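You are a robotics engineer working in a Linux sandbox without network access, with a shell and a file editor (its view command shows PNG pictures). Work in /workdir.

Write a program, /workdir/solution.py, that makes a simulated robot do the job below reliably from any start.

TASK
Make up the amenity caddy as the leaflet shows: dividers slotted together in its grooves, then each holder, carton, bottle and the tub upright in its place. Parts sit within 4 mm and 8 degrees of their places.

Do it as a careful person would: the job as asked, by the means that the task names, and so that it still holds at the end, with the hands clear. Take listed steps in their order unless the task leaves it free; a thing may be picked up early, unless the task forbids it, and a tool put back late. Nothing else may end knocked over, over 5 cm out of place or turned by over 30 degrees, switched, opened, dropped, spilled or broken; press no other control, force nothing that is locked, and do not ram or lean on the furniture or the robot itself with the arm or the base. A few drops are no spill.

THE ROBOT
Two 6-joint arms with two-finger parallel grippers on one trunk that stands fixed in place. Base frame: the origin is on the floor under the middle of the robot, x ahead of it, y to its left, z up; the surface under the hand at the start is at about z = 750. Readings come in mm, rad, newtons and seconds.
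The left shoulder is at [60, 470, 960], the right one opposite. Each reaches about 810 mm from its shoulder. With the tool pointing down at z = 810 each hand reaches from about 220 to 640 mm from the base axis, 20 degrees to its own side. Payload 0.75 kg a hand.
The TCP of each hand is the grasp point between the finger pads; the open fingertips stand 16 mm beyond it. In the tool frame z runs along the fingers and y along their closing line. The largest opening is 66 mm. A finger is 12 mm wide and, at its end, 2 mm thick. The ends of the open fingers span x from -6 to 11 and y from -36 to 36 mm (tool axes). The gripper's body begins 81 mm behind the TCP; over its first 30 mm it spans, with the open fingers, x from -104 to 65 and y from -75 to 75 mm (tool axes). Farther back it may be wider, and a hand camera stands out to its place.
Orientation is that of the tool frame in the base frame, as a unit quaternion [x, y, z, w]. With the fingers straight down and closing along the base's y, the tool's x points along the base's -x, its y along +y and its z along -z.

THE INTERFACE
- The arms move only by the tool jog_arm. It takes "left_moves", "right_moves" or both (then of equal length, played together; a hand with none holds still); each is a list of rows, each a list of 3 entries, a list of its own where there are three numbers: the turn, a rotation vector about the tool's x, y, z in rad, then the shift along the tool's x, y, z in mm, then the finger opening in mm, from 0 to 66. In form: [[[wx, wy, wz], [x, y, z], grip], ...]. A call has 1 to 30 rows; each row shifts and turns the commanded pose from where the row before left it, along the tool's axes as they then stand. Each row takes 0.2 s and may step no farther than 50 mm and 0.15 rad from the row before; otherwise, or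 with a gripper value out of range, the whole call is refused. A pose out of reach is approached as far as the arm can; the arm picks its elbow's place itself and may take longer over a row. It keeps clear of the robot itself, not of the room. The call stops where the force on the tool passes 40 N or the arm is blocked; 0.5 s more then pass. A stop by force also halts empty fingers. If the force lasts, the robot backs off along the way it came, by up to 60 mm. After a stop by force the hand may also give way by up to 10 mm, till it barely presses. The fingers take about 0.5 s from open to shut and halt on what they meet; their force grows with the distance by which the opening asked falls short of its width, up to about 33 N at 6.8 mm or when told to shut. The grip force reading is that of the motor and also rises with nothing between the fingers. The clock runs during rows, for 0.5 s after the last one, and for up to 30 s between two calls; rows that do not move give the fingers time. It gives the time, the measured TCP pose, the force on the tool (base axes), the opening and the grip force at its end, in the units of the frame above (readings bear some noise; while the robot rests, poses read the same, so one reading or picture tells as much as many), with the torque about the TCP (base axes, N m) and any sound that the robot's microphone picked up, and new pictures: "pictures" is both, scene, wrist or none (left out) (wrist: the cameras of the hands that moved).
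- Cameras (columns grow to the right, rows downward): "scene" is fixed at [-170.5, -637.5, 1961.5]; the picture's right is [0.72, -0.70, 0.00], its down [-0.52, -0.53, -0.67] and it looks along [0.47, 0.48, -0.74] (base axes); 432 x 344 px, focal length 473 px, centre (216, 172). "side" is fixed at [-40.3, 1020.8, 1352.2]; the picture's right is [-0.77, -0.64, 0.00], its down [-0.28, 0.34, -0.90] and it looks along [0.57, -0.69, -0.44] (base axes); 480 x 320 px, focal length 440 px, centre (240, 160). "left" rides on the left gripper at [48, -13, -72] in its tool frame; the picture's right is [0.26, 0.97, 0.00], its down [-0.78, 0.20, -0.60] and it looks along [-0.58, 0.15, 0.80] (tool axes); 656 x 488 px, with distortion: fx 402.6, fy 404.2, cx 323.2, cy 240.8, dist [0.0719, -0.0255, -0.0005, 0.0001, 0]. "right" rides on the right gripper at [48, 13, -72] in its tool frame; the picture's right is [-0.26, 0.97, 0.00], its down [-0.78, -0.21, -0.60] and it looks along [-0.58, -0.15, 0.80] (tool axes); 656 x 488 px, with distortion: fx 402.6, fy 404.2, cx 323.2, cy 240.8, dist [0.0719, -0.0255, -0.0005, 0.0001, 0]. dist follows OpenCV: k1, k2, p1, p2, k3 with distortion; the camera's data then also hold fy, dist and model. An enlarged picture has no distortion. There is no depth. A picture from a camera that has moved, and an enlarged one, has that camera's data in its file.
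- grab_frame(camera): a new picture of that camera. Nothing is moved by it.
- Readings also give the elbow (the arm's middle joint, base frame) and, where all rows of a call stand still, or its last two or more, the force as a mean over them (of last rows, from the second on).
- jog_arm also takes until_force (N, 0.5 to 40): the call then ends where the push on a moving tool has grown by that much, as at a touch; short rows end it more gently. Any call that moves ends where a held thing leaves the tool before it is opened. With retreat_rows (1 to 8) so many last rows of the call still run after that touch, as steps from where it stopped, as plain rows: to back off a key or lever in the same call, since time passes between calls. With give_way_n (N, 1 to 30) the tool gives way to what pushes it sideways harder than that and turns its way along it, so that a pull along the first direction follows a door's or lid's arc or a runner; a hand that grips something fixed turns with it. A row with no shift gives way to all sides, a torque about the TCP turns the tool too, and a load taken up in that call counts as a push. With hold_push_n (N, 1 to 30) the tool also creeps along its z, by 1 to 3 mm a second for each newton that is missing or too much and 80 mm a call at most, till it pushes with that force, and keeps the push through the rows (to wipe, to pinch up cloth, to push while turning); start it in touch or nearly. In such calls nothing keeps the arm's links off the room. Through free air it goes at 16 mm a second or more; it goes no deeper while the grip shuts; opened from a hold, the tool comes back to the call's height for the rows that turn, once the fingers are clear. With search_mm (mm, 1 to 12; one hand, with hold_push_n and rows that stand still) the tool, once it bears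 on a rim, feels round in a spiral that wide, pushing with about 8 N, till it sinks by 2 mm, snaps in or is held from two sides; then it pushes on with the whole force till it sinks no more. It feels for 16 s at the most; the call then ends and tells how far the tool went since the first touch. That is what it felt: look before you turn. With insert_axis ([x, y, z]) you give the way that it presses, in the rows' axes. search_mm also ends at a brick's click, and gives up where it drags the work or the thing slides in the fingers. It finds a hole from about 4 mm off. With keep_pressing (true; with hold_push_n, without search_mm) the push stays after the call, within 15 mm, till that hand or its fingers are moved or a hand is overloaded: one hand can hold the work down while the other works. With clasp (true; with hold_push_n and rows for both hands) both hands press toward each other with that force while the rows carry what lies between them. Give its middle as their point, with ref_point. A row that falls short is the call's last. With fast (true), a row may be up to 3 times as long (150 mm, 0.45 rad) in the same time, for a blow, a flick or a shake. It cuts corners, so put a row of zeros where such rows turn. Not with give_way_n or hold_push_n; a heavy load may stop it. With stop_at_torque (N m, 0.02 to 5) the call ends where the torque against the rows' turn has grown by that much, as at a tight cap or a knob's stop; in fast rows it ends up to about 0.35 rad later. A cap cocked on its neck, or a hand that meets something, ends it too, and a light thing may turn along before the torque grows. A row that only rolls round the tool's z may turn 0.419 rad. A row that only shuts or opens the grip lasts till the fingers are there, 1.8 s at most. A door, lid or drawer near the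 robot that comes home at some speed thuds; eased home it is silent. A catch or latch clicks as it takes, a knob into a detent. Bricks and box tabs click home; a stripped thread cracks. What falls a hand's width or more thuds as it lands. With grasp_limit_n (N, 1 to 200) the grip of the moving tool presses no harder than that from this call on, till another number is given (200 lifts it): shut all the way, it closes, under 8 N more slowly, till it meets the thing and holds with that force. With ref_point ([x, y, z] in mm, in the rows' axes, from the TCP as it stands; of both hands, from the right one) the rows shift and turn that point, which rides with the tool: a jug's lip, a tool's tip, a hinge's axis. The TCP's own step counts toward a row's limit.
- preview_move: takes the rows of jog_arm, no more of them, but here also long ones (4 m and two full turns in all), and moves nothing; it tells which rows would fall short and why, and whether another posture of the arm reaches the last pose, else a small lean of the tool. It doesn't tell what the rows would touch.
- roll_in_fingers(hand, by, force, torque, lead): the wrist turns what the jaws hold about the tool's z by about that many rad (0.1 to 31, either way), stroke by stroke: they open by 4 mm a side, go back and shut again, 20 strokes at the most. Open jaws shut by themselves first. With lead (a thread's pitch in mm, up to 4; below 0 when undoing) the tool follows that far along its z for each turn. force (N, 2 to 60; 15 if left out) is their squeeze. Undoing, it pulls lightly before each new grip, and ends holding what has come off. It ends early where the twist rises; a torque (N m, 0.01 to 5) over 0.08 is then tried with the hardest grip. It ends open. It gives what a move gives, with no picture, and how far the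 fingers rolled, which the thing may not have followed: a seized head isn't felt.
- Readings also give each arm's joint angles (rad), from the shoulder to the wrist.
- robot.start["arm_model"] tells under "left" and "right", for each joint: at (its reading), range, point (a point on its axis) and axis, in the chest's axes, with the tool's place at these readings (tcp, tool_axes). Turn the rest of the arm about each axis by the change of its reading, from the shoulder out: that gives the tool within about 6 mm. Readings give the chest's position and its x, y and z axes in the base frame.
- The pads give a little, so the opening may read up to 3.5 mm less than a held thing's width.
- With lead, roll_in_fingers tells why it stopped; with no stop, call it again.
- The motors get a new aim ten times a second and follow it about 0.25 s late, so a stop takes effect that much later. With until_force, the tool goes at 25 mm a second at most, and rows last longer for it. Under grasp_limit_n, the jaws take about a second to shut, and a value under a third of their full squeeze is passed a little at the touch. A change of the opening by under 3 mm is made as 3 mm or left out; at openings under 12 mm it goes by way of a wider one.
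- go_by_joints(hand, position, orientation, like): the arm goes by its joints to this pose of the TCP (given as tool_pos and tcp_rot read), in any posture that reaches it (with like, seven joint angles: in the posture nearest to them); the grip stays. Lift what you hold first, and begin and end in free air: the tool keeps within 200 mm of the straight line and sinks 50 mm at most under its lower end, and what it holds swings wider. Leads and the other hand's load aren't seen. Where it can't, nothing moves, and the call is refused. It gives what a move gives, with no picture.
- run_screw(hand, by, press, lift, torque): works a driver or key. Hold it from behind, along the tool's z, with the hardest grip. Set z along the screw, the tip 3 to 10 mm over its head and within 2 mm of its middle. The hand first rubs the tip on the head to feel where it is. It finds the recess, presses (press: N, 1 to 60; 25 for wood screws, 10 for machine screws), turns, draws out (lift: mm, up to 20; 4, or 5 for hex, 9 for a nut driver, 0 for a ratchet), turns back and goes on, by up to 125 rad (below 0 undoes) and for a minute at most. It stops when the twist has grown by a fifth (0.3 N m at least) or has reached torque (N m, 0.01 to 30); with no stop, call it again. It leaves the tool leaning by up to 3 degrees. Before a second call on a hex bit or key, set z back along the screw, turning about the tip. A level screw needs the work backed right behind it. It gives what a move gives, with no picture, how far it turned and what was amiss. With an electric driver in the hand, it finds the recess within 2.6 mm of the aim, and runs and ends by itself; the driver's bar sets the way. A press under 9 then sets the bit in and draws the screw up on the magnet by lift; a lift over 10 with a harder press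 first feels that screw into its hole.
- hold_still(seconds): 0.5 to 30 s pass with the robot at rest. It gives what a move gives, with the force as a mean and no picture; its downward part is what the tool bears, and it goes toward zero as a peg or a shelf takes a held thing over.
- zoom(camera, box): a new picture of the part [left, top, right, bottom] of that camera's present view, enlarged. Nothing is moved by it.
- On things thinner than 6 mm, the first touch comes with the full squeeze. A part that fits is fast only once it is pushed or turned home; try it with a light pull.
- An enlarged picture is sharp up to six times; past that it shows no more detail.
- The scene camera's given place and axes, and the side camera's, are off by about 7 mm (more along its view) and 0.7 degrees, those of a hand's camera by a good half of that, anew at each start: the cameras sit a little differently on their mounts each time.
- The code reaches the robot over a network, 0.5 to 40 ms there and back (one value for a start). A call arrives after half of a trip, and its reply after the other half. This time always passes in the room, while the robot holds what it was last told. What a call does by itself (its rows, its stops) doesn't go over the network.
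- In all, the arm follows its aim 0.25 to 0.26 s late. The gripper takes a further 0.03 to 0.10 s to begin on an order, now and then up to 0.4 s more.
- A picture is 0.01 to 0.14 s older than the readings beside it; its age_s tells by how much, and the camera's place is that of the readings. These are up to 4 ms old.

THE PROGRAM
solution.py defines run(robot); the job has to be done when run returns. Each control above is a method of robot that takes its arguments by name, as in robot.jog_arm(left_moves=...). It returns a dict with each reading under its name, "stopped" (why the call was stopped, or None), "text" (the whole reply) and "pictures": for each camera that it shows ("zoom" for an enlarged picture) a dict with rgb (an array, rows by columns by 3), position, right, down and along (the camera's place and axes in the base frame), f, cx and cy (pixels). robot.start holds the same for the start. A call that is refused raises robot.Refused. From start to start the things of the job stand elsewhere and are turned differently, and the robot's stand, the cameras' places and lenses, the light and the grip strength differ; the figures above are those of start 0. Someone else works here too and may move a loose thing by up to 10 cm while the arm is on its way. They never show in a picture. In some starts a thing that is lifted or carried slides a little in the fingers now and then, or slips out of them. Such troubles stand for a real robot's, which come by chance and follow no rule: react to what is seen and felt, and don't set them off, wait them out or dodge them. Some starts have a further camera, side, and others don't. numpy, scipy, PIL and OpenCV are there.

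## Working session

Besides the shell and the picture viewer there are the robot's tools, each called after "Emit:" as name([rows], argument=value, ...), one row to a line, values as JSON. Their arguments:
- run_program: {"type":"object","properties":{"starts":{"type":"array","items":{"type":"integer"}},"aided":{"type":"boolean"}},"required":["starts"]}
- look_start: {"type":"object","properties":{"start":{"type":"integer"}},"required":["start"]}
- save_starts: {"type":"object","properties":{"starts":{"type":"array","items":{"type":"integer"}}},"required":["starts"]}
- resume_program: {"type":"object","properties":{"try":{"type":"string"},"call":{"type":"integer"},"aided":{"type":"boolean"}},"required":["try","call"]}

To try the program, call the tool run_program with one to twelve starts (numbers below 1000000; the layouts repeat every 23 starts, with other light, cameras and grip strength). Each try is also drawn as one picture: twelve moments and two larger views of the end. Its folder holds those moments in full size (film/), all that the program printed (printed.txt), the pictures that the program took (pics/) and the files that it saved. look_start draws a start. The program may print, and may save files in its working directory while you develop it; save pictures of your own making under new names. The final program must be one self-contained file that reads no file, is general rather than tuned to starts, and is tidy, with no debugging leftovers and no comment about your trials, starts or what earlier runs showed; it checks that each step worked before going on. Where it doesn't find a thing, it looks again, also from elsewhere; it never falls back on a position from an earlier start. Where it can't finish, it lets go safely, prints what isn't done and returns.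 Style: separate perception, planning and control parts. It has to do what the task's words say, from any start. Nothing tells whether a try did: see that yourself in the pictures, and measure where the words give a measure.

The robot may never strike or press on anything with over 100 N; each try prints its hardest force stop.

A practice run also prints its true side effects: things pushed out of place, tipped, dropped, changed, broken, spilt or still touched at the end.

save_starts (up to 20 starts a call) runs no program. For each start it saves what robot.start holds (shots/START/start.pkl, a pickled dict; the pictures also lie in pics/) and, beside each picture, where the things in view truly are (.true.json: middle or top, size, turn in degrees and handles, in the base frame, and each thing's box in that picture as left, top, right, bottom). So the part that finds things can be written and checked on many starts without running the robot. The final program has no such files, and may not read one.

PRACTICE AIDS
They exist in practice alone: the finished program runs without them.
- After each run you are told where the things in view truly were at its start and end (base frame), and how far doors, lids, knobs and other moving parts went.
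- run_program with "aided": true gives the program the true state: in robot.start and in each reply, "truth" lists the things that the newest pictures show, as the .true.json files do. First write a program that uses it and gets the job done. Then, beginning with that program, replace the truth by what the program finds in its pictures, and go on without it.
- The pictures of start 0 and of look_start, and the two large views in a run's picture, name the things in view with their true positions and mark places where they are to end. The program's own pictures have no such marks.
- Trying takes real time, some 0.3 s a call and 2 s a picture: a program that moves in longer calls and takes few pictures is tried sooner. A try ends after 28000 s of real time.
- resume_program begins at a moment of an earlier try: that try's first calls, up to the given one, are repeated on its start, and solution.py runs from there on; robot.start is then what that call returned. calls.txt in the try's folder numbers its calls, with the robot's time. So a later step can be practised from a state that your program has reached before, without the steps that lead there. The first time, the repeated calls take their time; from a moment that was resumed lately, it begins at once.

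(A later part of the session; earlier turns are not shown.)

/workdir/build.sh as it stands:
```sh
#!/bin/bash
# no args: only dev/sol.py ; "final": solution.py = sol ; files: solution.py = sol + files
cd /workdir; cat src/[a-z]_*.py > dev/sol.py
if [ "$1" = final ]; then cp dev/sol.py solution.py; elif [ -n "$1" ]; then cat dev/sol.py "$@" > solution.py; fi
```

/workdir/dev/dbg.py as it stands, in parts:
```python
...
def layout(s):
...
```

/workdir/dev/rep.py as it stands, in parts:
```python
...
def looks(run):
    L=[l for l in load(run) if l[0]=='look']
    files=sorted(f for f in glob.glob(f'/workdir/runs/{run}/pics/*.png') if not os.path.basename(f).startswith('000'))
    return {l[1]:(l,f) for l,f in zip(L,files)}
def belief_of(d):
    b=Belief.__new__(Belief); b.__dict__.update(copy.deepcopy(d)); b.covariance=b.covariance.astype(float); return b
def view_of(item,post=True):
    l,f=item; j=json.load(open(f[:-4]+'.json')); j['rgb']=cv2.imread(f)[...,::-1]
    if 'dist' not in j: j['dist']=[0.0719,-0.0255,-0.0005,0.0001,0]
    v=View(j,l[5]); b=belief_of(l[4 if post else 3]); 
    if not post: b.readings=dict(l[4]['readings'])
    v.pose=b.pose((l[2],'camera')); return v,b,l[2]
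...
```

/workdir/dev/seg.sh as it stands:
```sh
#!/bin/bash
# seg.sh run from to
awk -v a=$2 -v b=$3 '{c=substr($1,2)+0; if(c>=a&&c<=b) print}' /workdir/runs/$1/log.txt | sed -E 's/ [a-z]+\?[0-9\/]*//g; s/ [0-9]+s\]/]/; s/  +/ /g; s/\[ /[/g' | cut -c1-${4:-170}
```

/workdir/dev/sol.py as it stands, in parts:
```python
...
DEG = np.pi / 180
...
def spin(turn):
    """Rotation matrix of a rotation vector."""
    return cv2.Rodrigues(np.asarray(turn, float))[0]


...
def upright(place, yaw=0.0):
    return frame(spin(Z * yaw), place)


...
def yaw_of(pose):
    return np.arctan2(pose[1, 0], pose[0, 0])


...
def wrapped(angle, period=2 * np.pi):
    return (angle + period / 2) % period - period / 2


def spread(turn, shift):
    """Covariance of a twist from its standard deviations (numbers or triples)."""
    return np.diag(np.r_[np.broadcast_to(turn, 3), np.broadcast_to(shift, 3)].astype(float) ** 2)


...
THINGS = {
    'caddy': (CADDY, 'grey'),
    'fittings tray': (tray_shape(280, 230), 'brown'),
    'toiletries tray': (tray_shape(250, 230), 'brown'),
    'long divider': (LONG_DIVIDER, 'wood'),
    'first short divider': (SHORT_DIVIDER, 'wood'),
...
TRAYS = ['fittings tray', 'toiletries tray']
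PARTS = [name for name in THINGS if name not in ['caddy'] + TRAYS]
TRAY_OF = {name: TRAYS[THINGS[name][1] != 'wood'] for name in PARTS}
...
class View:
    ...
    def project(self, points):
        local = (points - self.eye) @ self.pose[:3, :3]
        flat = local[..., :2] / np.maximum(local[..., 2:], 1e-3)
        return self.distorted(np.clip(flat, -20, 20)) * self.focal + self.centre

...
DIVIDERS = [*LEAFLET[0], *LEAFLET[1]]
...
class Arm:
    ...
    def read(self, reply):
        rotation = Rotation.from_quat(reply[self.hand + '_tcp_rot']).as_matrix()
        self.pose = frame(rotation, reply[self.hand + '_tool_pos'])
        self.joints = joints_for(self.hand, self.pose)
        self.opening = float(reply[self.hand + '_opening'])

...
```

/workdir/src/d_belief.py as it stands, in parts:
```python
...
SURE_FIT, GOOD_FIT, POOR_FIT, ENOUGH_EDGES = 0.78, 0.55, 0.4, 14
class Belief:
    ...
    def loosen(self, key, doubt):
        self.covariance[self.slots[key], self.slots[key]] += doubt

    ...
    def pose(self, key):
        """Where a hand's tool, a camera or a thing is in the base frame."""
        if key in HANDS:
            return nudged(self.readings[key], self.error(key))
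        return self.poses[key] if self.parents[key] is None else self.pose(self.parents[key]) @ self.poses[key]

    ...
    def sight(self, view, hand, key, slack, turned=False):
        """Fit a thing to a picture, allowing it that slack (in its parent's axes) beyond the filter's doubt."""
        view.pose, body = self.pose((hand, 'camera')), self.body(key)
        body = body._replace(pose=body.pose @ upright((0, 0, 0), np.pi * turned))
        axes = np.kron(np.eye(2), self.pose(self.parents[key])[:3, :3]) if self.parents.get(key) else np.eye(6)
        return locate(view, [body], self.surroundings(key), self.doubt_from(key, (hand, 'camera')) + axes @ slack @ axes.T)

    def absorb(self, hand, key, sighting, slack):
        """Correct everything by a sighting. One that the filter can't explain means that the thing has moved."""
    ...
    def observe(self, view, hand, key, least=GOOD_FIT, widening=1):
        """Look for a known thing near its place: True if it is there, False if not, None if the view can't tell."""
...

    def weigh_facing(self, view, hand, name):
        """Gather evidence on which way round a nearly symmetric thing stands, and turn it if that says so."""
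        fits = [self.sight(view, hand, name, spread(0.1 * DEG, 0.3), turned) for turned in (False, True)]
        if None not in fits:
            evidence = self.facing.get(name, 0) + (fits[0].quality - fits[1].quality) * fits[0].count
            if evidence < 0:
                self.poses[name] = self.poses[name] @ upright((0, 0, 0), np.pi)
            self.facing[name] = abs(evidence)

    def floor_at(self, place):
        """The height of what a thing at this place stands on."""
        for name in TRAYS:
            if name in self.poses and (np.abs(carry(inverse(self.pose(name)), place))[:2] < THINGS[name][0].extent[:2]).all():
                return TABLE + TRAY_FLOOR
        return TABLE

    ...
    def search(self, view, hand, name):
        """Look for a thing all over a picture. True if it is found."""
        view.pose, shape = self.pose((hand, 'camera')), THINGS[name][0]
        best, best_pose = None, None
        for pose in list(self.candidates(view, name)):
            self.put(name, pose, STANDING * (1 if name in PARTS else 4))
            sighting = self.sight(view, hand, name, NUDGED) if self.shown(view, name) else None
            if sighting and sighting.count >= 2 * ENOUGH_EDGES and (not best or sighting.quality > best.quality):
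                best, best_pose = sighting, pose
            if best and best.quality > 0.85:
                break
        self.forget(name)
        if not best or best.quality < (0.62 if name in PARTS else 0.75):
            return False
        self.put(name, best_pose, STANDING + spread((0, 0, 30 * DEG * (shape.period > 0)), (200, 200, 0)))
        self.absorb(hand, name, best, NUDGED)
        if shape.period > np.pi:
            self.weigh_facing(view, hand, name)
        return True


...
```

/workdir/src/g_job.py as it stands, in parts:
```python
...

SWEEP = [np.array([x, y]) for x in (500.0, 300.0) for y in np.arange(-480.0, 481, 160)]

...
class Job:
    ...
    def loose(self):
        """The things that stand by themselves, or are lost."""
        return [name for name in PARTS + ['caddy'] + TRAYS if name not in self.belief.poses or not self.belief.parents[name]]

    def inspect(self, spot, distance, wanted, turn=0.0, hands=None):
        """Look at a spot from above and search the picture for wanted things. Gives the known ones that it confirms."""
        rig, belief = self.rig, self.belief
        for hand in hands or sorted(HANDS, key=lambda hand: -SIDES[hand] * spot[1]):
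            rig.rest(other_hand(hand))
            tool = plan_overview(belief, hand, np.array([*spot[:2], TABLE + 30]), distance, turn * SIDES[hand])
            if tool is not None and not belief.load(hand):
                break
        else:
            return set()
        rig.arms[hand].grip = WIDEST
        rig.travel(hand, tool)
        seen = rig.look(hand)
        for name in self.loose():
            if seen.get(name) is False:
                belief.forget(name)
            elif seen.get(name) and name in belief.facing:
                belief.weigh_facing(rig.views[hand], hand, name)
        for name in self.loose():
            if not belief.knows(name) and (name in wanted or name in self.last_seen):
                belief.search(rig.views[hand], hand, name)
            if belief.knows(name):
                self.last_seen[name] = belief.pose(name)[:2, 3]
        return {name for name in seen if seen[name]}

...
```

Emit:
run_program(starts=[1,2,4,5,6,7,8,19])

```text
start 1: the program ran to its end; ended at 562 s after 292 calls; force stops 1, the hardest at 45 N; side effects: am long is still touched; picture: runs/014_start1/film.png
truly, at the start (base frame, mm): amenity caddy middle [524.0, 47.0, 772.0], turned -98.0 degrees; long divider middle [462.0, 340.0, 772.0], turned -90.0 degrees; short divider middle [402.0, 408.0, 772.0], turned -90.0 degrees; short divider middle [402.0, 272.0, 772.0], turned -90.0 degrees; bottle holder middle [542.0, 400.0, 779.0], turned -90.0 degrees; bottle holder middle [563.0, 256.0, 779.0], turned -87.0 degrees; orange shampoo bottle middle [487.0, -240.0, 802.0], turned -53.0 degrees; white conditioner bottle middle [550.0, -158.0, 802.0], turned -90.0 degrees; green shower gel bottle middle [547.0,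 -302.0, 802.0], turned -66.0 degrees; pink lotion bottle middle [550.0, -216.0, 802.0], turned -90.0 degrees; blue dental kit carton middle [412.0, -300.0, 789.0], turned -90.0 degrees; yellow shower cap carton middle [412.0, -190.0, 789.0], turned -90.0 degrees; purple soap carton middle [472.0, -167.0, 786.0], turned -66.0 degrees; teal cotton pad tub middle [480.0, -300.0, 792.0], turned -90.0 degrees; toiletries tray middle [480.0, -245.0, 755.0], turned -90.0 degrees; folded teal t-shirt middle [505.0, -548.0, 781.0], turned -89.0 degrees
truly, at the end (base frame, mm): amenity caddy middle [286.0, -10.0, 772.0], turned -87.0 degrees; long divider middle [271.0, -17.0, 826.0], turned 93.0 degrees; short divider middle [402.0, 408.0, 772.0], turned -90.0 degrees; short divider middle [402.0, 272.0, 772.0], turned -90.0 degrees; bottle holder middle [542.0, 400.0, 779.0], turned -90.0 degrees; bottle holder middle [563.0, 256.0, 779.0], turned -87.0 degrees; orange shampoo bottle middle [487.0, -240.0, 802.0], turned -53.0 degrees; white conditioner bottle middle [550.0, -158.0, 802.0], turned -90.0 degrees; green shower gel bottle middle [547.0, -302.0, 802.0], turned -66.0 degrees; pink lotion bottle middle [550.0, -216.0, 802.0], turned -90.0 degrees; blue dental kit carton middle [412.0, -300.0, 789.0], turned -90.0 degrees; yellow shower cap carton middle [412.0, -190.0, 789.0], turned -90.0 degrees; purple soap carton middle [472.0, -167.0, 786.0], turned -66.0 degrees; teal cotton pad tub middle [480.0, -300.0, 792.0], turned -90.0 degrees; toiletries tray middle [480.0, -245.0, 755.0], turned -90.0 degrees; fittings tray middle [480.0, 340.0, 759.0], turned -90.0 degrees
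Not done: the long divider does not go in
calls 292 pics 82 sim 561s real 942s cpu 29s

start 2: the program ran to its end; ended at 592 s after 401 calls; force stops 0; side effects: none; picture: runs/014_start2/film.png
truly, at the start (base frame, mm): amenity caddy middle [522.0, 30.0, 772.0], turned -87.0 degrees; long divider middle [467.0, 344.0, 772.0], turned -92.0 degrees; short divider middle [408.0, 414.0, 772.0], turned -92.0 degrees; short divider middle [405.0, 278.0, 772.0], turned -92.0 degrees; bottle holder middle [528.0, 428.0, 779.0], turned -118.0 degrees; bottle holder middle [545.0, 282.0, 779.0], turned -92.0 degrees; orange shampoo bottle middle [557.0, -273.0, 802.0], turned -1.0 degrees; white conditioner bottle middle [558.0, -177.0, 802.0], turned -91.0 degrees; green shower gel bottle middle [554.0, -351.0, 802.0], turned -91.0 degrees; pink lotion bottle middle [498.0, -176.0, 802.0], turned -117.0 degrees; blue dental kit carton middle [417.0, -316.0, 789.0], turned -91.0 degrees; yellow shower cap carton middle [419.0, -206.0, 789.0], turned -91.0 degrees; purple soap carton middle [497.0, -247.0, 786.0], turned 72.0 degrees; teal cotton pad tub middle [484.0, -318.0, 792.0], turned -91.0 degrees; toiletries tray middle [486.0, -263.0, 755.0], turned -91.0 degrees; folded teal t-shirt middle [505.0, -548.0, 781.0], turned -89.0 degrees
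truly, at the end (base frame, mm): amenity caddy middle [306.0, 31.0, 772.0], turned -90.0 degrees; long divider middle [297.0, 30.0, 777.0], turned -90.0 degrees; short divider middle [306.0, 60.0, 777.0], turned 0.0 degrees; short divider middle [306.0, -28.0, 777.0], turned 0.0 degrees; bottle holder middle [327.0, 16.0, 784.0], turned 90.0 degrees; bottle holder middle [328.0, 105.0, 784.0], turned -90.0 degrees; orange shampoo bottle middle [556.0, -273.0, 802.0], turned -1.0 degrees; white conditioner bottle middle [558.0, -177.0, 802.0], turned -91.0 degrees; green shower gel bottle middle [554.0, -351.0, 802.0], turned -91.0 degrees; pink lotion bottle middle [498.0, -176.0, 802.0], turned -117.0 degrees; blue dental kit carton middle [278.0, 103.0, 794.0], turned -90.0 degrees; yellow shower cap carton middle [276.0, 14.0, 794.0], turned -91.0 degrees; purple soap carton middle [278.0, -58.0, 791.0], turned -90.0 degrees; teal cotton pad tub middle [327.0, -56.0, 797.0], turned -61.0 degrees; fittings tray middle [485.0, 344.0, 759.0], turned -92.0 degrees; toiletries tray middle [486.0, -263.0, 755.0], turned -91.0 degrees
Not done: could not pick up the shampoo
calls 401 pics 144 sim 592s real 1008s cpu 51s

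start 4: the program ran to its end; ended at 864 s after 591 calls; force stops 0; side effects: none; picture: runs/014_start4/film.png
truly, at the start (base frame, mm): amenity caddy middle [533.0, 143.0, 772.0], turned -93.0 degrees; long divider middle [463.0, 435.0, 772.0], turned -90.0 degrees; short divider middle [404.0, 504.0, 772.0], turned -90.0 degrees; short divider middle [403.0, 368.0, 772.0], turned -90.0 degrees; bottle holder middle [545.0, 511.0, 779.0], turned -18.0 degrees; bottle holder middle [525.0, 395.0, 779.0], turned -100.0 degrees; orange shampoo bottle middle [550.0, -174.0, 802.0], turned -90.0 degrees; white conditioner bottle middle [550.0, -58.0, 802.0], turned -90.0 degrees; green shower gel bottle middle [550.0, -232.0, 802.0], turned -90.0 degrees; pink lotion bottle middle [550.0, -116.0, 802.0], turned -90.0 degrees; blue dental kit carton middle [412.0, -200.0, 789.0], turned -90.0 degrees; yellow shower cap carton middle [412.0, -90.0, 789.0], turned -90.0 degrees; purple soap carton middle [487.0, -65.0, 786.0], turned -139.0 degrees; teal cotton pad tub middle [472.0, -151.0, 792.0], turned -11.0 degrees; toiletries tray middle [480.0, -145.0, 755.0], turned -90.0 degrees; folded teal t-shirt middle [505.0, -448.0, 781.0], turned -89.0 degrees
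truly, at the end (base frame, mm): amenity caddy middle [523.0, 143.0, 772.0], turned -92.0 degrees; long divider middle [512.0, 143.0, 777.0], turned -92.0 degrees; short divider middle [520.0, 85.0, 777.0], turned -3.0 degrees; short divider middle [524.0, 173.0, 777.0], turned -2.0 degrees; bottle holder middle [541.0, 127.0, 784.0], turned -93.0 degrees; bottle holder middle [545.0, 215.0, 784.0], turned 86.0 degrees; orange shampoo bottle middle [547.0, 235.0, 813.0], turned -31.0 degrees; white conditioner bottle middle [544.0, 195.0, 813.0], turned -4.0 degrees; green shower gel bottle middle [541.0, 146.0, 813.0], turned -63.0 degrees; pink lotion bottle middle [539.0, 108.0, 813.0], turned -49.0 degrees; blue dental kit carton middle [497.0, 219.0, 794.0], turned -92.0 degrees; yellow shower cap carton middle [492.0, 129.0, 794.0], turned -93.0 degrees; purple soap carton middle [490.0, 57.0, 791.0], turned -93.0 degrees; teal cotton pad tub middle [540.0, 56.0, 797.0], turned 33.0 degrees; folded teal t-shirt middle [505.0, -448.0, 781.0], turned -89.0 degrees; fittings tray middle [476.0, 435.0, 759.0], turned -90.0 degrees
calls 591 pics 196 sim 864s real 1486s cpu 78s

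start 5: the program ran to its end; ended at 836 s after 328 calls; force stops 1, the hardest at 40 N; side effects: am long is still touched; am long does not stay where it was left; picture: runs/014_start5/film.png
truly, at the start (base frame, mm): amenity caddy middle [514.0, -58.0, 772.0], turned -89.0 degrees; long divider middle [466.0, 239.0, 772.0], turned -90.0 degrees; short divider middle [406.0, 307.0, 772.0], turned -90.0 degrees; short divider middle [405.0, 171.0, 772.0], turned -90.0 degrees; bottle holder middle [546.0, 299.0, 779.0], turned -90.0 degrees; bottle holder middle [546.0, 179.0, 779.0], turned -90.0 degrees; orange shampoo bottle middle [550.0, -377.0, 802.0], turned -90.0 degrees; white conditioner bottle middle [511.0, -257.0, 802.0], turned -123.0 degrees; green shower gel bottle middle [550.0, -435.0, 802.0], turned -90.0 degrees; pink lotion bottle middle [551.0, -319.0, 802.0], turned -90.0 degrees; blue dental kit carton middle [412.0, -401.0, 789.0], turned -90.0 degrees; yellow shower cap carton middle [413.0, -291.0, 789.0], turned -90.0 degrees; purple soap carton middle [494.0, -318.0, 786.0], turned -6.0 degrees; teal cotton pad tub middle [480.0, -402.0, 792.0], turned -90.0 degrees; toiletries tray middle [481.0, -347.0, 755.0], turned -90.0 degrees; fittings tray middle [484.0, 239.0, 759.0], turned -90.0 degrees
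truly, at the end (base frame, mm): amenity caddy middle [278.0, 26.0, 772.0], turned -91.0 degrees; long divider middle [259.0, 27.0, 812.0], turned 90.0 degrees; short divider middle [404.0, 308.0, 772.0], turned -90.0 degrees; short divider middle [404.0, 172.0, 772.0], turned -90.0 degrees; bottle holder middle [545.0, 299.0, 779.0], turned -90.0 degrees; bottle holder middle [544.0, 179.0, 779.0], turned -90.0 degrees; orange shampoo bottle middle [550.0, -377.0, 802.0], turned -90.0 degrees; white conditioner bottle middle [511.0, -257.0, 802.0], turned -123.0 degrees; green shower gel bottle middle [550.0, -435.0, 802.0], turned -90.0 degrees; pink lotion bottle middle [551.0, -319.0, 802.0], turned -90.0 degrees; blue dental kit carton middle [412.0, -401.0, 789.0], turned -90.0 degrees; yellow shower cap carton middle [413.0, -291.0, 789.0], turned -90.0 degrees; purple soap carton middle [494.0, -318.0, 786.0], turned -6.0 degrees; teal cotton pad tub middle [480.0, -402.0, 792.0], turned -90.0 degrees; toiletries tray middle [481.0, -347.0, 755.0], turned -90.0 degrees; fittings tray middle [482.0, 239.0, 759.0], turned -90.0 degrees
Not done: the long divider does not go in
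calls 328 pics 63 sim 836s real 1301s cpu 24s

start 6: the program ran to its end; ended at 696 s after 278 calls; force stops 0; side effects: am long is still touched; picture: runs/014_start6/film.png
truly, at the start (base frame, mm): amenity caddy middle [530.0, 28.0, 772.0], turned -84.0 degrees; long divider middle [462.0, 340.0, 772.0], turned -90.0 degrees; short divider middle [402.0, 408.0, 772.0], turned -90.0 degrees; short divider middle [402.0, 272.0, 772.0], turned -90.0 degrees; bottle holder middle [542.0, 400.0, 779.0], turned -90.0 degrees; bottle holder middle [542.0, 280.0, 779.0], turned -90.0 degrees; orange shampoo bottle middle [556.0, -282.0, 802.0], turned -89.0 degrees; white conditioner bottle middle [554.0, -166.0, 802.0], turned -89.0 degrees; green shower gel bottle middle [556.0, -340.0, 802.0], turned -89.0 degrees; pink lotion bottle middle [555.0, -224.0, 802.0], turned -89.0 degrees; blue dental kit carton middle [418.0, -310.0, 789.0], turned -89.0 degrees; yellow shower cap carton middle [416.0, -200.0, 789.0], turned -89.0 degrees; purple soap carton middle [484.0, -194.0, 786.0], turned -89.0 degrees; teal cotton pad tub middle [486.0, -309.0, 792.0], turned -89.0 degrees; folded teal t-shirt middle [505.0, -548.0, 781.0], turned -89.0 degrees; folded teal t-shirt middle [513.0, -543.0, 760.0], turned -91.0 degrees
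truly, at the end (base frame, mm): amenity caddy middle [314.0, 33.0, 772.0], turned -88.0 degrees; long divider middle [277.0, 90.0, 827.0], turned 92.0 degrees; short divider middle [405.0, 408.0, 772.0], turned -90.0 degrees; short divider middle [404.0, 272.0, 772.0], turned -90.0 degrees; bottle holder middle [543.0, 400.0, 779.0], turned -90.0 degrees; bottle holder middle [543.0, 280.0, 779.0], turned -90.0 degrees; orange shampoo bottle middle [556.0, -282.0, 802.0], turned -89.0 degrees; white conditioner bottle middle [554.0, -166.0, 802.0], turned -89.0 degrees; green shower gel bottle middle [556.0, -340.0, 802.0], turned -89.0 degrees; pink lotion bottle middle [555.0, -224.0, 802.0], turned -89.0 degrees; blue dental kit carton middle [418.0, -310.0, 789.0], turned -89.0 degrees; yellow shower cap carton middle [416.0, -200.0, 789.0], turned -89.0 degrees; purple soap carton middle [484.0, -194.0, 786.0], turned -89.0 degrees; teal cotton pad tub middle [486.0, -309.0, 792.0], turned -89.0 degrees; toiletries tray middle [485.0, -254.0, 755.0], turned -89.0 degrees; fittings tray middle [482.0, 340.0, 759.0], turned -90.0 degrees
Not done: the long divider does not go in
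calls 278 pics 46 sim 695s real 1115s cpu 31s

start 7: the program ran to its end; ended at 701 s after 280 calls; force stops 2, the hardest at 40 N; side effects: am long is still touched; picture: runs/014_start7/film.png
truly, at the start (base frame, mm): amenity caddy middle [511.0, 54.0, 772.0], turned -86.0 degrees; long divider middle [462.0, 340.0, 772.0], turned -90.0 degrees; short divider middle [402.0, 408.0, 772.0], turned -90.0 degrees; short divider middle [402.0, 272.0, 772.0], turned -90.0 degrees; bottle holder middle [542.0, 400.0, 779.0], turned -90.0 degrees; bottle holder middle [532.0, 303.0, 779.0], turned -20.0 degrees; orange shampoo bottle middle [550.0, -274.0, 802.0], turned -90.0 degrees; white conditioner bottle middle [550.0, -158.0, 802.0], turned -90.0 degrees; green shower gel bottle middle [550.0, -332.0, 802.0], turned -90.0 degrees; pink lotion bottle middle [550.0, -216.0, 802.0], turned -90.0 degrees; blue dental kit carton middle [412.0, -300.0, 789.0], turned -90.0 degrees; yellow shower cap carton middle [412.0, -190.0, 789.0], turned -90.0 degrees; purple soap carton middle [480.0, -185.0, 786.0], turned -90.0 degrees; teal cotton pad tub middle [480.0, -300.0, 792.0], turned -90.0 degrees; toiletries tray middle [480.0, -245.0, 755.0], turned -90.0 degrees; fittings tray middle [480.0, 340.0, 759.0], turned -90.0 degrees
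truly, at the end (base frame, mm): amenity caddy middle [289.0, 7.0, 772.0], turned -87.0 degrees; long divider middle [263.0, 28.0, 826.0], turned 91.0 degrees; short divider middle [401.0, 408.0, 772.0], turned -90.0 degrees; short divider middle [401.0, 272.0, 772.0], turned -90.0 degrees; bottle holder middle [541.0, 400.0, 779.0], turned -90.0 degrees; bottle holder middle [531.0, 303.0, 779.0], turned -20.0 degrees; orange shampoo bottle middle [550.0, -274.0, 802.0], turned -90.0 degrees; white conditioner bottle middle [550.0, -158.0, 802.0], turned -90.0 degrees; green shower gel bottle middle [550.0, -332.0, 802.0], turned -90.0 degrees; pink lotion bottle middle [550.0, -216.0, 802.0], turned -90.0 degrees; blue dental kit carton middle [412.0, -300.0, 789.0], turned -90.0 degrees; yellow shower cap carton middle [412.0, -190.0, 789.0], turned -90.0 degrees; purple soap carton middle [480.0, -185.0, 786.0], turned -90.0 degrees; teal cotton pad tub middle [480.0, -300.0, 792.0], turned -90.0 degrees; toiletries tray middle [480.0, -245.0, 755.0], turned -90.0 degrees; fittings tray middle [479.0, 340.0, 759.0], turned -90.0 degrees
Not done: the long divider does not go in
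calls 280 pics 67 sim 700s real 1108s cpu 28s

start 8: the program ran to its end; ended at 370 s after 258 calls; force stops 0; side effects: none; picture: runs/014_start8/film.png
truly, at the start (base frame, mm): amenity caddy middle [523.0, 83.0, 772.0], turned -85.0 degrees; long divider middle [462.0, 386.0, 772.0], turned -90.0 degrees; short divider middle [402.0, 454.0, 772.0], turned -90.0 degrees; short divider middle [402.0, 318.0, 772.0], turned -90.0 degrees; bottle holder middle [542.0, 446.0, 779.0], turned -90.0 degrees; bottle holder middle [542.0, 326.0, 779.0], turned -90.0 degrees; orange shampoo bottle middle [550.0, -224.0, 802.0], turned -90.0 degrees; white conditioner bottle middle [550.0, -108.0, 802.0], turned -90.0 degrees; green shower gel bottle middle [550.0, -282.0, 802.0], turned -90.0 degrees; pink lotion bottle middle [550.0, -166.0, 802.0], turned -90.0 degrees; blue dental kit carton middle [412.0, -250.0, 789.0], turned -90.0 degrees; yellow shower cap carton middle [412.0, -140.0, 789.0], turned -90.0 degrees; purple soap carton middle [466.0, -123.0, 786.0], turned 103.0 degrees; teal cotton pad tub middle [489.0, -227.0, 792.0], turned 176.0 degrees; toiletries tray middle [480.0, -195.0, 755.0], turned -90.0 degrees; fittings tray middle [480.0, 386.0, 759.0], turned -90.0 degrees
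truly, at the end (base frame, mm): amenity caddy middle [287.0, 4.0, 772.0], turned -88.0 degrees; long divider middle [277.0, 4.0, 777.0], turned -88.0 degrees; short divider middle [286.0, 34.0, 777.0], turned 2.0 degrees; short divider middle [290.0, -54.0, 777.0], turned 2.0 degrees; bottle holder middle [309.0, -11.0, 784.0], turned -88.0 degrees; bottle holder middle [306.0, 78.0, 784.0], turned -88.0 degrees; orange shampoo bottle middle [550.0, -224.0, 802.0], turned -90.0 degrees; white conditioner bottle middle [550.0, -108.0, 802.0], turned -90.0 degrees; green shower gel bottle middle [550.0, -282.0, 802.0], turned -90.0 degrees; pink lotion bottle middle [550.0, -166.0, 802.0], turned -90.0 degrees; blue dental kit carton middle [412.0, -250.0, 789.0], turned -90.0 degrees; yellow shower cap carton middle [412.0, -140.0, 789.0], turned -90.0 degrees; purple soap carton middle [466.0, -123.0, 786.0], turned 103.0 degrees; teal cotton pad tub middle [489.0, -227.0, 792.0], turned 176.0 degrees; fittings tray middle [480.0, 386.0, 759.0], turned -90.0 degrees; toiletries tray middle [480.0, -195.0, 755.0], turned -90.0 degrees
Not done: could not pick up the tub
calls 258 pics 88 sim 370s real 611s cpu 34s

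start 19: the program ran to its end; ended at 811 s after 415 calls; force stops 0; side effects: am short0 is still touched; picture: runs/014_start19/film.png
truly, at the start (base frame, mm): amenity caddy middle [558.0, 147.0, 772.0], turned -97.0 degrees; long divider middle [512.0, 440.0, 772.0], turned -90.0 degrees; short divider middle [452.0, 508.0, 772.0], turned -90.0 degrees; short divider middle [452.0, 372.0, 772.0], turned -90.0 degrees; bottle holder middle [579.0, 487.0, 779.0], turned 132.0 degrees; bottle holder middle [563.0, 347.0, 779.0], turned -93.0 degrees; orange shampoo bottle middle [600.0, -174.0, 802.0], turned -90.0 degrees; white conditioner bottle middle [600.0, -58.0, 802.0], turned -90.0 degrees; green shower gel bottle middle [600.0, -232.0, 802.0], turned -90.0 degrees; pink lotion bottle middle [539.0, -138.0, 802.0], turned 8.0 degrees; blue dental kit carton middle [462.0, -200.0, 789.0], turned -90.0 degrees; yellow shower cap carton middle [462.0, -90.0, 789.0], turned -90.0 degrees; purple soap carton middle [527.0, -55.0, 786.0], turned 50.0 degrees; teal cotton pad tub middle [530.0, -200.0, 792.0], turned -90.0 degrees; toiletries tray middle [530.0, -145.0, 755.0], turned -90.0 degrees; fittings tray middle [530.0, 440.0, 759.0], turned -90.0 degrees
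truly, at the end (base frame, mm): amenity caddy middle [303.0, 10.0, 772.0], turned -88.0 degrees; long divider middle [294.0, 9.0, 777.0], turned -88.0 degrees; short divider middle [303.0, -47.0, 821.0], turned 0.0 degrees; short divider middle [303.0, 40.0, 777.0], turned 2.0 degrees; bottle holder middle [578.0, 487.0, 779.0], turned 132.0 degrees; bottle holder middle [563.0, 347.0, 779.0], turned -93.0 degrees; orange shampoo bottle middle [600.0, -174.0, 802.0], turned -90.0 degrees; white conditioner bottle middle [600.0, -58.0, 802.0], turned -90.0 degrees; green shower gel bottle middle [600.0, -232.0, 802.0], turned -90.0 degrees; pink lotion bottle middle [539.0, -138.0, 802.0], turned 8.0 degrees; blue dental kit carton middle [462.0, -200.0, 789.0], turned -90.0 degrees; yellow shower cap carton middle [462.0, -90.0, 789.0], turned -90.0 degrees; purple soap carton middle [527.0, -55.0, 786.0], turned 50.0 degrees; teal cotton pad tub middle [530.0, -200.0, 792.0], turned -90.0 degrees; toiletries tray middle [530.0, -145.0, 755.0], turned -90.0 degrees; folded teal t-shirt middle [555.0, -448.0, 781.0], turned -89.0 degrees
Not done: the second short divider does not go in
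calls 415 pics 107 sim 811s real 1230s cpu 57s
```

```bash
cd /workdir; python3 dev/sum.py 014; grep -n "## approach" runs/014_start6/log.txt | head -1; awk '/## approach/{f=1} f' runs/014_start6/log.txt | head -28 | sed -E 's/ [a-z]+\?[0-9\/]*//g; s/ [0-9]+s\]/]/; s/  +/ /g; s/\[ /[/g' | cut -c1-150
```

```text
1 surv@0i8 draw@18h2i2 lodi@52e25s29!entT!lowSTT 561s
2 surv@0i9 draw@20i1 lodi@39 fishdi@73 seshdi@107s1 fiho@143 seho@175 tub@211h4i3 soap@258e2 shca@295e4 deki@341 shamp@375h5i5 592s
4 surv@0i8 draw@18h2i2 lodi@54e2 fishdi@94e2 seshdi@132e2 fiho@173s7 seho@222e2 tub@260 soap@292e2 shca@328 deki@360 shamp@392 condi@428h5i4e2 shge@492 lotio@525 retu@558 864s
5 surv@0i9 draw@20h2i2 lodi@54e9s82!lowTTSTTTTT 836s
6 surv@0i7 draw@16i1 lodi@33e3s82!low!low!low 695s
7 surv@0i13 draw@28h2i2 lodi@57e12s53T!entTTSTTTT 700s
8 surv@0i6 draw@14h2i2 lodi@48e4 fishdi@99 seshdi@130 fiho@164 seho@197 tub@232h5i5 370s
19 surv@0i10 draw@22h4i9 lodi@86s5 fishdi@131 seshdi@165e15s57TT!lowT!low! 811s
80:[45 81s] ## approach
[45] ## approach
[46] mv r [187.4 -116.7 939.4] miss [1.9 -4.8 -2.4] [-0.8 -0.6 0. ] F [0. 0.6 0.2] 
[48] mv l [304.8 26.4 863.2] miss [1.8 0.5 2.5] [0.3 -1. -0.1] F [-5.8 9.6 0.1] 
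[49] look r right+89/64 caddy+85/337~6
[50] look l caddy+78/125 lodi+61/61
[50] rel lodi True [-4. -2. 71.6] tilt [0.2 -2. ] yaw 0.85 sd [0.49, 0.58, 1.35] h 67.3..75.8
[51] mv l [305.4 24.6 833.9] miss [3.1 1.6 0.3] [0.6 -0.7 0.3] F [1.8 -1.3 2.8] 
[52] look r caddy+90/338 seshdi+75/20~3
[53] look l caddy+80/129
[53] rel lodi False [-3.1 2.7 39.4] tilt [0.8 0.8] yaw 0.37 sd [0.23, 0.45, 1.34] h 37.6..41.1
[53] ## enter
[54] mv l [305.7 24.7 831.5] miss [1.5 2.5 -3.2] [0.4 -0.7 -0.4] F [2.2 -3.7 1.7] 
[55] mv l [305.7 24.7 831.5] miss [2.3 0.2 1.1] [0.2 -0.6 0.4] F [-0.9 2.2 -4.8] 
[56] stir l 1.2 miss [2.7 0.7 0.7] F [7.3 -12.6 -1. ]
[57] look r caddy+91/334
[58] look l caddy+80/133
[58] rel lodi False [-2. 1.8 29.7] tilt [0.7 0.4] yaw -0.15 sd [0.36, 2.23, 2.01] h 28.9..30.6
[58] ## lower
[59] mv l [305.7 24.7 816.7] miss [2.2 -0.6 3. ] [-0. -0.7 -0.2] F [1.4 -2.3 4.1] C
[60] mv l [305.7 24.7 811.7] miss [2. -1. 3.5] [-0. -0.6 -0.5] F [1.1 -3.3 4.7] C
[61] mv l [305.7 24.7 807.2] miss [1.9 -0.6 2.8] [-0.1 -0.6 -0.5] F [0.8 -2.9 4.1] C
[62] mv l [305.7 24.7 802. ] miss [2.2 -0.6 3.3] [-0.1 -0.6 -0.4] F [1.2 -3.3 8.7] C
[63] mv l [305.7 24.7 797.3] miss [2.5 -1. 7.9] [-0.3 -0.7 -0.3] F [0.2 -1.2 16.5] C
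[64] stir l 2.0 miss [2.9 -1.2 4.2] F [6. -11.9 0. ]
[65] mv l [305.7 24.7 797.4] miss [3.2 -1.3 7.9] [-0.4 -0.7 -0.3] F [-1. 0.4 13.2] C
[66] stir l 2.0 miss [3.7 -1. 4.2] F [5.5 -9.8 0.4]
[67] mv l [305.7 24.7 797.5] miss [3.7 -1. 7.8] [-0.3 -0.9 -0.1] F [-0.6 1.5 12. ] C
[68] stir l 2.0 miss [3.8 -0.6 4.1] F [7.3 -12.3 1.3]
```

```bash
cd /workdir; OMP_NUM_THREADS=1 python3 dev/rep.py 014_start6 49 50 52 53; dev/seg.sh 014_start6 34 45 200 | grep -v " mv"
```

```text
[35] look l lodi+60/183 fishdi+89/91~7 seho+86/45
[37] look l fishdi+98/65
[44] grip l 0 -> 2.8 33.0
[45] ## approach
```

View /workdir/tmp/a.jpg

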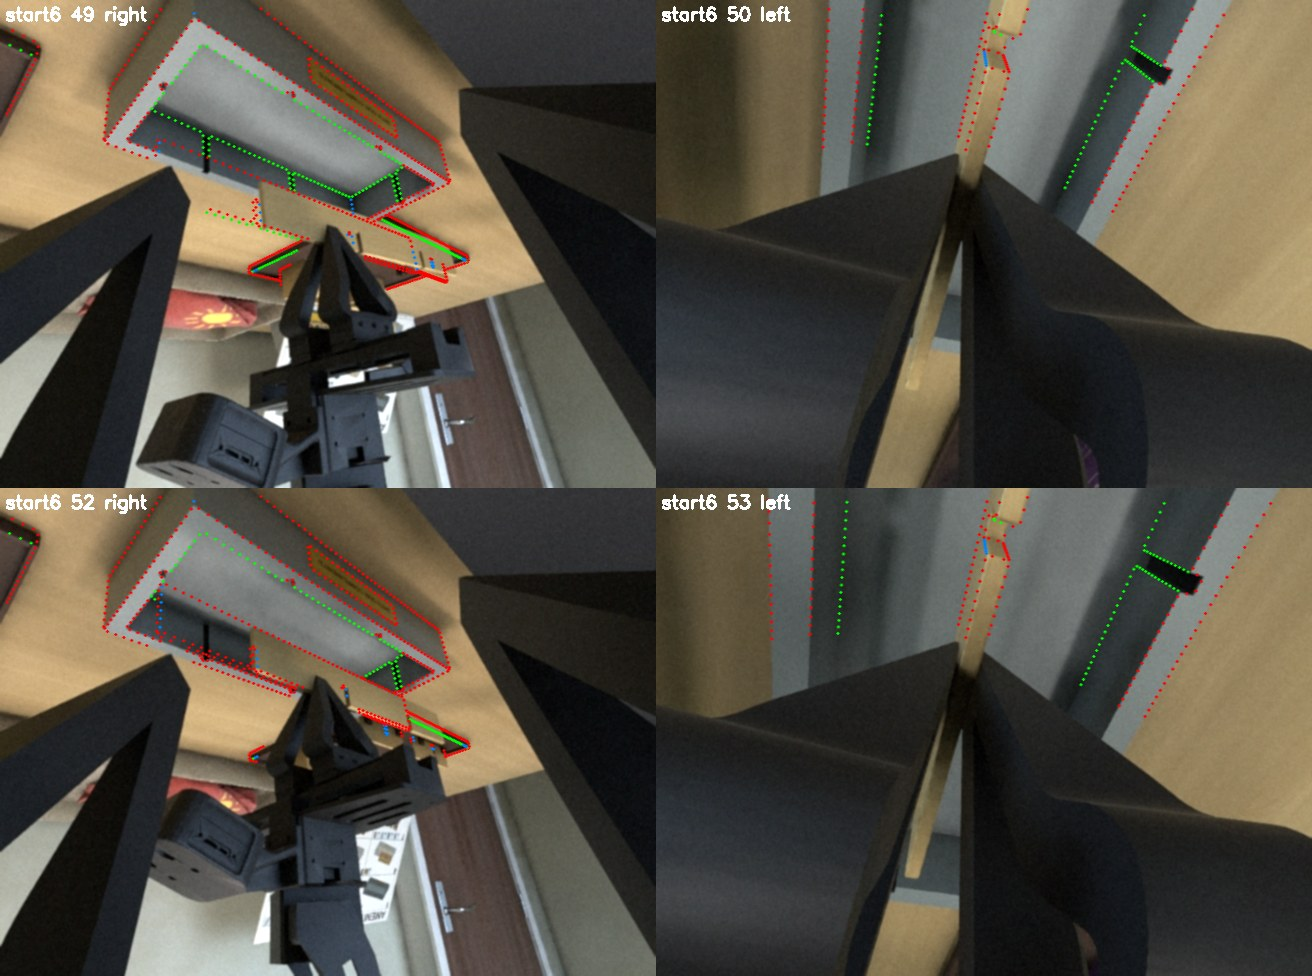

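```bash
cd /workdir; for s in 6 1 5 7; do echo == $s; grep -E "lodi|inspect" runs/014_start$s/log.txt | awk '{c=substr($1,2)+0; if(c<14) print}' | sed -E 's/ [0-9]+s\]/]/; s/\[.(first|long|tub|caddy)[^]]*\]//; s/  +/ /g' | cut -c1-130 | head -11; done; OMP_NUM_THREADS=1 python3 dev/rep.py 014_start6 3 5 014_start1 3 5
```

```text
== 6
[1] ## inspect [500. 330.] 500 
[3] search lodi True [452. 398. 755.] 90 f10
[3] ## inspect [464.9 347.4] 410 
[5] look l left+92/64 fitr+98/160~5 lodi+69/162 fishdi+99/62 seshdi+96/58 fiho+92/137 seho+98/116
[5] ## inspect [479.3 44.9] 410 ['left']
[7] ## inspect [ 500. -250.] 500 
[10] ## inspect [ 515.8 -270.8] 410 
[12] ## inspect [ 498.6 -256.1] 410 
== 1
[1] ## inspect [500. 330.] 500 
[3] search lodi True [457.6 322.1 755. ] 87 f24
[3] ## inspect [489.4 346.5] 410 
[5] look l left+95/62 fitr+89/179~8 lodi+92/138 fishdi+98/62 fiho+92/136 seho+99/124
[5] ## inspect [491.4 342.9] 500 
[7] look l left+90/62 fitr+78/209 lodi+76/172 fishdi+78/77~7 fiho+99/94~2 seho+98/135
[7] ## inspect [402.8 273.5] 410 
[9] look l left+93/62 fitr+96/198~5 lodi+80/175 fishdi+98/64 seshdi+91/86 fiho+95/135 seho+98/24
[9] ## inspect [481.6 48.7] 410 ['left']
[11] look l lodi+68/98 seshdi+83/63~12 fiho+100/16
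[11] ## inspect [ 500. -250.] 500 
== 5
[1] ## inspect [500. 330.] 500 
[3] search lodi True [460.1 205.3 755. ] 92 f13
[3] ## inspect [456.7 242.6] 410 
[5] look l left+86/56 fitr+87/169~2 lodi+86/167 fishdi+95/81 seshdi+97/49 fiho+100/123
[5] ## inspect [545.2 181. ] 410 
[7] look l left?76/56 fitr+96/151~9 lodi+79/170 fishdi+92/59 seshdi+95/86 fiho+99/89 seho+98/138
[7] ## inspect [479.7 -50.2] 410 ['left']
[9] look l left+93/56 lodi+70/103 seshdi+94/50~9 seho+99/97
[9] ## inspect [ 500. -250.] 500 
[12] ## inspect [ 493.8 -333.9] 410 
== 7
[1] ## inspect [500. 330.] 500 
[3] search lodi True [449.2 307.6 755. ] 92 f25
[3] ## inspect [472.5 351.4] 410 
[5] look l left+97/66 fitr+96/181~11 lodi+84/162 fishdi+94/81 fiho+97/118 seho+100/124
[5] ## inspect [480.1 350. ] 500 
[7] look l left+93/66 fitr+96/192~9 lodi+80/169 fishdi+87/76 fiho+98/136 seho+95/136
[7] ## inspect [479.3 351.7] 500 
[9] look l left+99/66 fitr+87/279~21 lodi+72/173 fishdi+90/84 fiho+83/138 seho+98/138
[9] ## inspect [481.7 349.9] 500 
[11] look l fitr+99/202~10 lodi+89/160 fishdi+91/83 fiho+96/138 seho+93/137
[11] ## inspect [500. 320.] 500 
```

View /workdir/tmp/a.jpg

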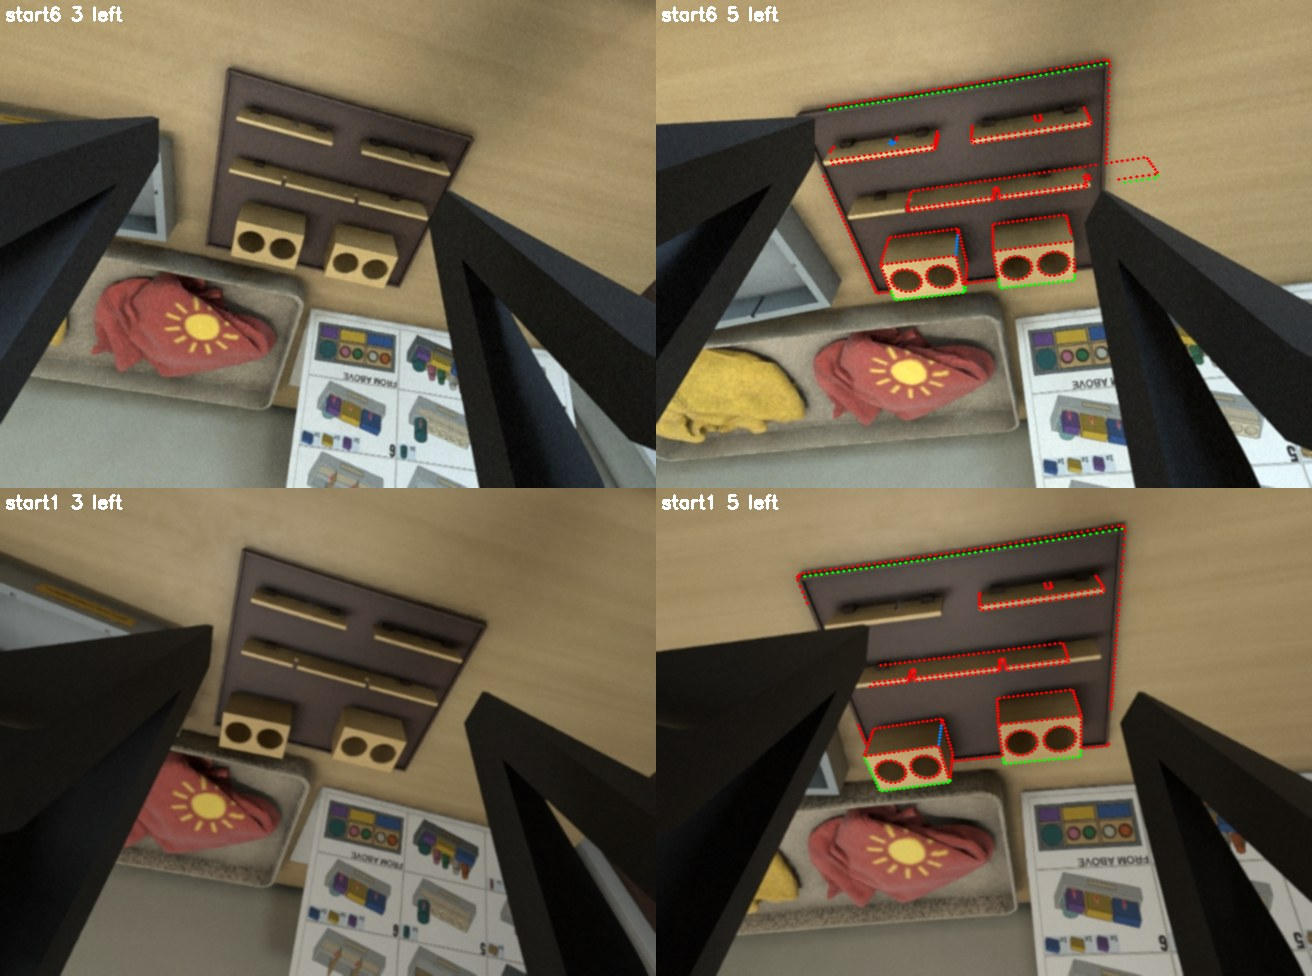

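```bash
cd /workdir; python3 - <<'E'
p='/workdir/src/d_belief.py'; s=open(p).read()
old=s[s.index("    def weigh_facing("):s.index("    def floor_at(")]
new='''    def reconsider(self, view, hand, name):
        """A divider or the caddy fits nearly as well turned end for end or slid along itself: try those poses too."""
        along = np.r_[0, 0, 0, self.poses[name][:3, 0]] * THINGS[name][0].size[0] / 10
        slack = np.outer(along, along) + spread(0.2 * DEG, 0.3)
        present, slid, turned = (self.sight(view, hand, name, slack * share, turn)
                                 for share, turn in ((0, False), (1, False), (1, True)))
        if None in (present, slid, turned):
            return
        evidence = self.facing.get(name, 0) + (max(present.quality, slid.quality) - turned.quality) * present.count
        self.facing[name], best = abs(evidence), turned if evidence < 0 else slid
        if evidence < 0:
            self.poses[name] = self.poses[name] @ upright((0, 0, 0), np.pi)
        if evidence < 0 or best.quality > present.quality + 0.02:
            self.loosen(name, slack)
            self.absorb(hand, name, best, slack)

'''
s=s.replace(old,new).replace("self.weigh_facing(","self.reconsider(")
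s=s.replace("if best and best.quality > 0.85:\n                break","if best and best.quality > 0.93:\n                break")
open(p,'w').write(s)
p='/workdir/src/g_job.py'; s=open(p).read()
s=s.replace("belief.weigh_facing(","belief.reconsider(")
s=s.replace("for name in PARTS + ['caddy'] + TRAYS if name not in","for name in SEARCH_ORDER if name not in")
s=s.replace("SWEEP = [","SEARCH_ORDER = sorted(THINGS, key=lambda name: (name in DIVIDERS, name not in PARTS))\nSWEEP = [")
open(p,'w').write(s)
E
cat > tmp/s1.py <<'E'
import sys; sys.path.insert(0,'dev')
from rep import *
# offline search on survey pictures, from a blank belief (camera as read)
def align(A,B):
    a,b=A-A.mean(0),B-B.mean(0); t=np.arctan2((a[:,0]*b[:,1]-a[:,1]*b[:,0]).sum(),(a*b).sum()); return a@spin(Z*t)[:2,:2].T-b
for run in sys.argv[1:]:
    LL=looks(run); s=int(run.split('start')[1]); P=layout(s); log=open(f'runs/{run}/log.txt').read()
    end=int(log.split('## draw_caddy')[0].rsplit('[',1)[1].split()[0]) if '## draw_caddy' in log else 99
    out=[]
    for c in [c for c in LL if c<end]:
        v,b0,h=view_of(LL[c]); first=belief_of(LL[min(LL)][0][3]); first.readings=b0.readings; first.openings=b0.openings; first.swayed_at=dict(b0.readings); b=first
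        tray=TRAYS[h=='right']; v.pose=b0.pose((h,'camera'))
        if np.linalg.norm(v.project(P[tray][:3,3])-(328,250))>110: continue
        b.observe(v,h,h,SURE_FIT); names=[n for n in SEARCH_ORDER if TRAY_OF.get(n)==tray or n==tray]
        got=[n for n in names if b.search(v,h,n)]
        T={n:min([m for m in P if THINGS[m]==THINGS[n]],key=lambda m:np.linalg.norm((P[m]-b.pose(n))[:2,3])) for n in got}
        e=np.linalg.norm(align(np.array([b.pose(n)[:2,3] for n in got]),np.array([P[T[n]][:2,3] for n in got])),axis=1) if got else []
        fl=[n[:9] for n in got if n in DIVIDERS and abs(wrapped(yaw_of(b.pose(n))-yaw_of(P[T[n]])))>1]
        out.append(f"{c}{h[0]}:"+''.join(f" -{n[:9]}" for n in names if n not in got)+''.join(f" {n[:9]}~{x:.0f}" for n,x in zip(got,e) if x>7)+(f" FLIP{fl}" if fl else '')+''.join(f" f{b.facing.get(n,0):.0f}" for n in got if n in DIVIDERS))
    print(run[4:],' | '.join(out),flush=True)
E
./build.sh; export OMP_NUM_THREADS=1; python3 tmp/s1.py 014_start1 014_start2 014_start4 014_start5 013_start0 013_start3 > tmp/o1 2>&1 & python3 tmp/s1.py 014_start6 014_start7 014_start8 014_start19 013_start9 >tmp/o2 2>&1; wait; cat tmp/o1 tmp/o2
```

```text
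start1 3l: f19 f9 f2 | 5l: -second sh f6 f4 | 7l: -second sh FLIP['first sho'] f10 f8 | 9l: -second ho f26 f4 f3 | 14r: | 16r:
start2 3l: FLIP['first sho'] f18 f6 f8 | 5l: -fittings  -second sh f11 f3 | 10r: -toiletrie | 12r: -toiletrie | 14r: toiletrie~14 | 16r: -shower ge -toiletrie | 18r: -condition -toiletrie
start4 3l: -fittings  -second sh FLIP['first sho'] f6 f0 | 5l: f19 f7 f1 | 7l: f9 f6 f4 | 14r: toiletrie~14
start5 3l: -second ho f12 f6 f5 | 5l: -second sh f17 f6 | 12r: -shower ge toiletrie~13 | 14r: -shower ge -toiletrie | 16r:
start0 3l: f12 f5 f4 | 5l: f13 f2 f10 | 10r: -toiletrie | 12r:
start3 3l: -fittings  f18 f6 f3 | 5l: -fittings  f10 f1 f9 | 10r: | 12r:
start6 3l: f19 f6 f3 | 5l: f24 f4 f2 | 10r: toiletrie~12 | 12r: -toiletrie | 14r: -toiletrie
start7 3l: f17 f5 f3 | 5l: -second sh f17 f6 | 7l: -second sh f17 f1 | 9l: -second ho -fittings  f13 f0 f1 | 11l: -second sh f13 f3 | 13l: -second sh f26 f6 | 19l: -second sh f15 f9 | 24r: toiletrie~12 | 26r: toiletrie~14
start8 3l: FLIP['first sho'] f15 f6 f4 | 5l: f26 f4 f1 | 10r: | 12r: toiletrie~13
start19 3l: -fittings  -second sh f8 f3 | 5l: f22 f5 f4 | 7l: -second ho -second sh f9 f5 | 9l: f17 f0 f3 | 11l: -fittings  f7 f1 f9 | 16r: -soap -condition toiletrie~14 | 18r: -toiletrie
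start9 5l: -fittings  f10 f8 f2 | 10r: -tub -shower ge toiletrie~13 | 12r:
```

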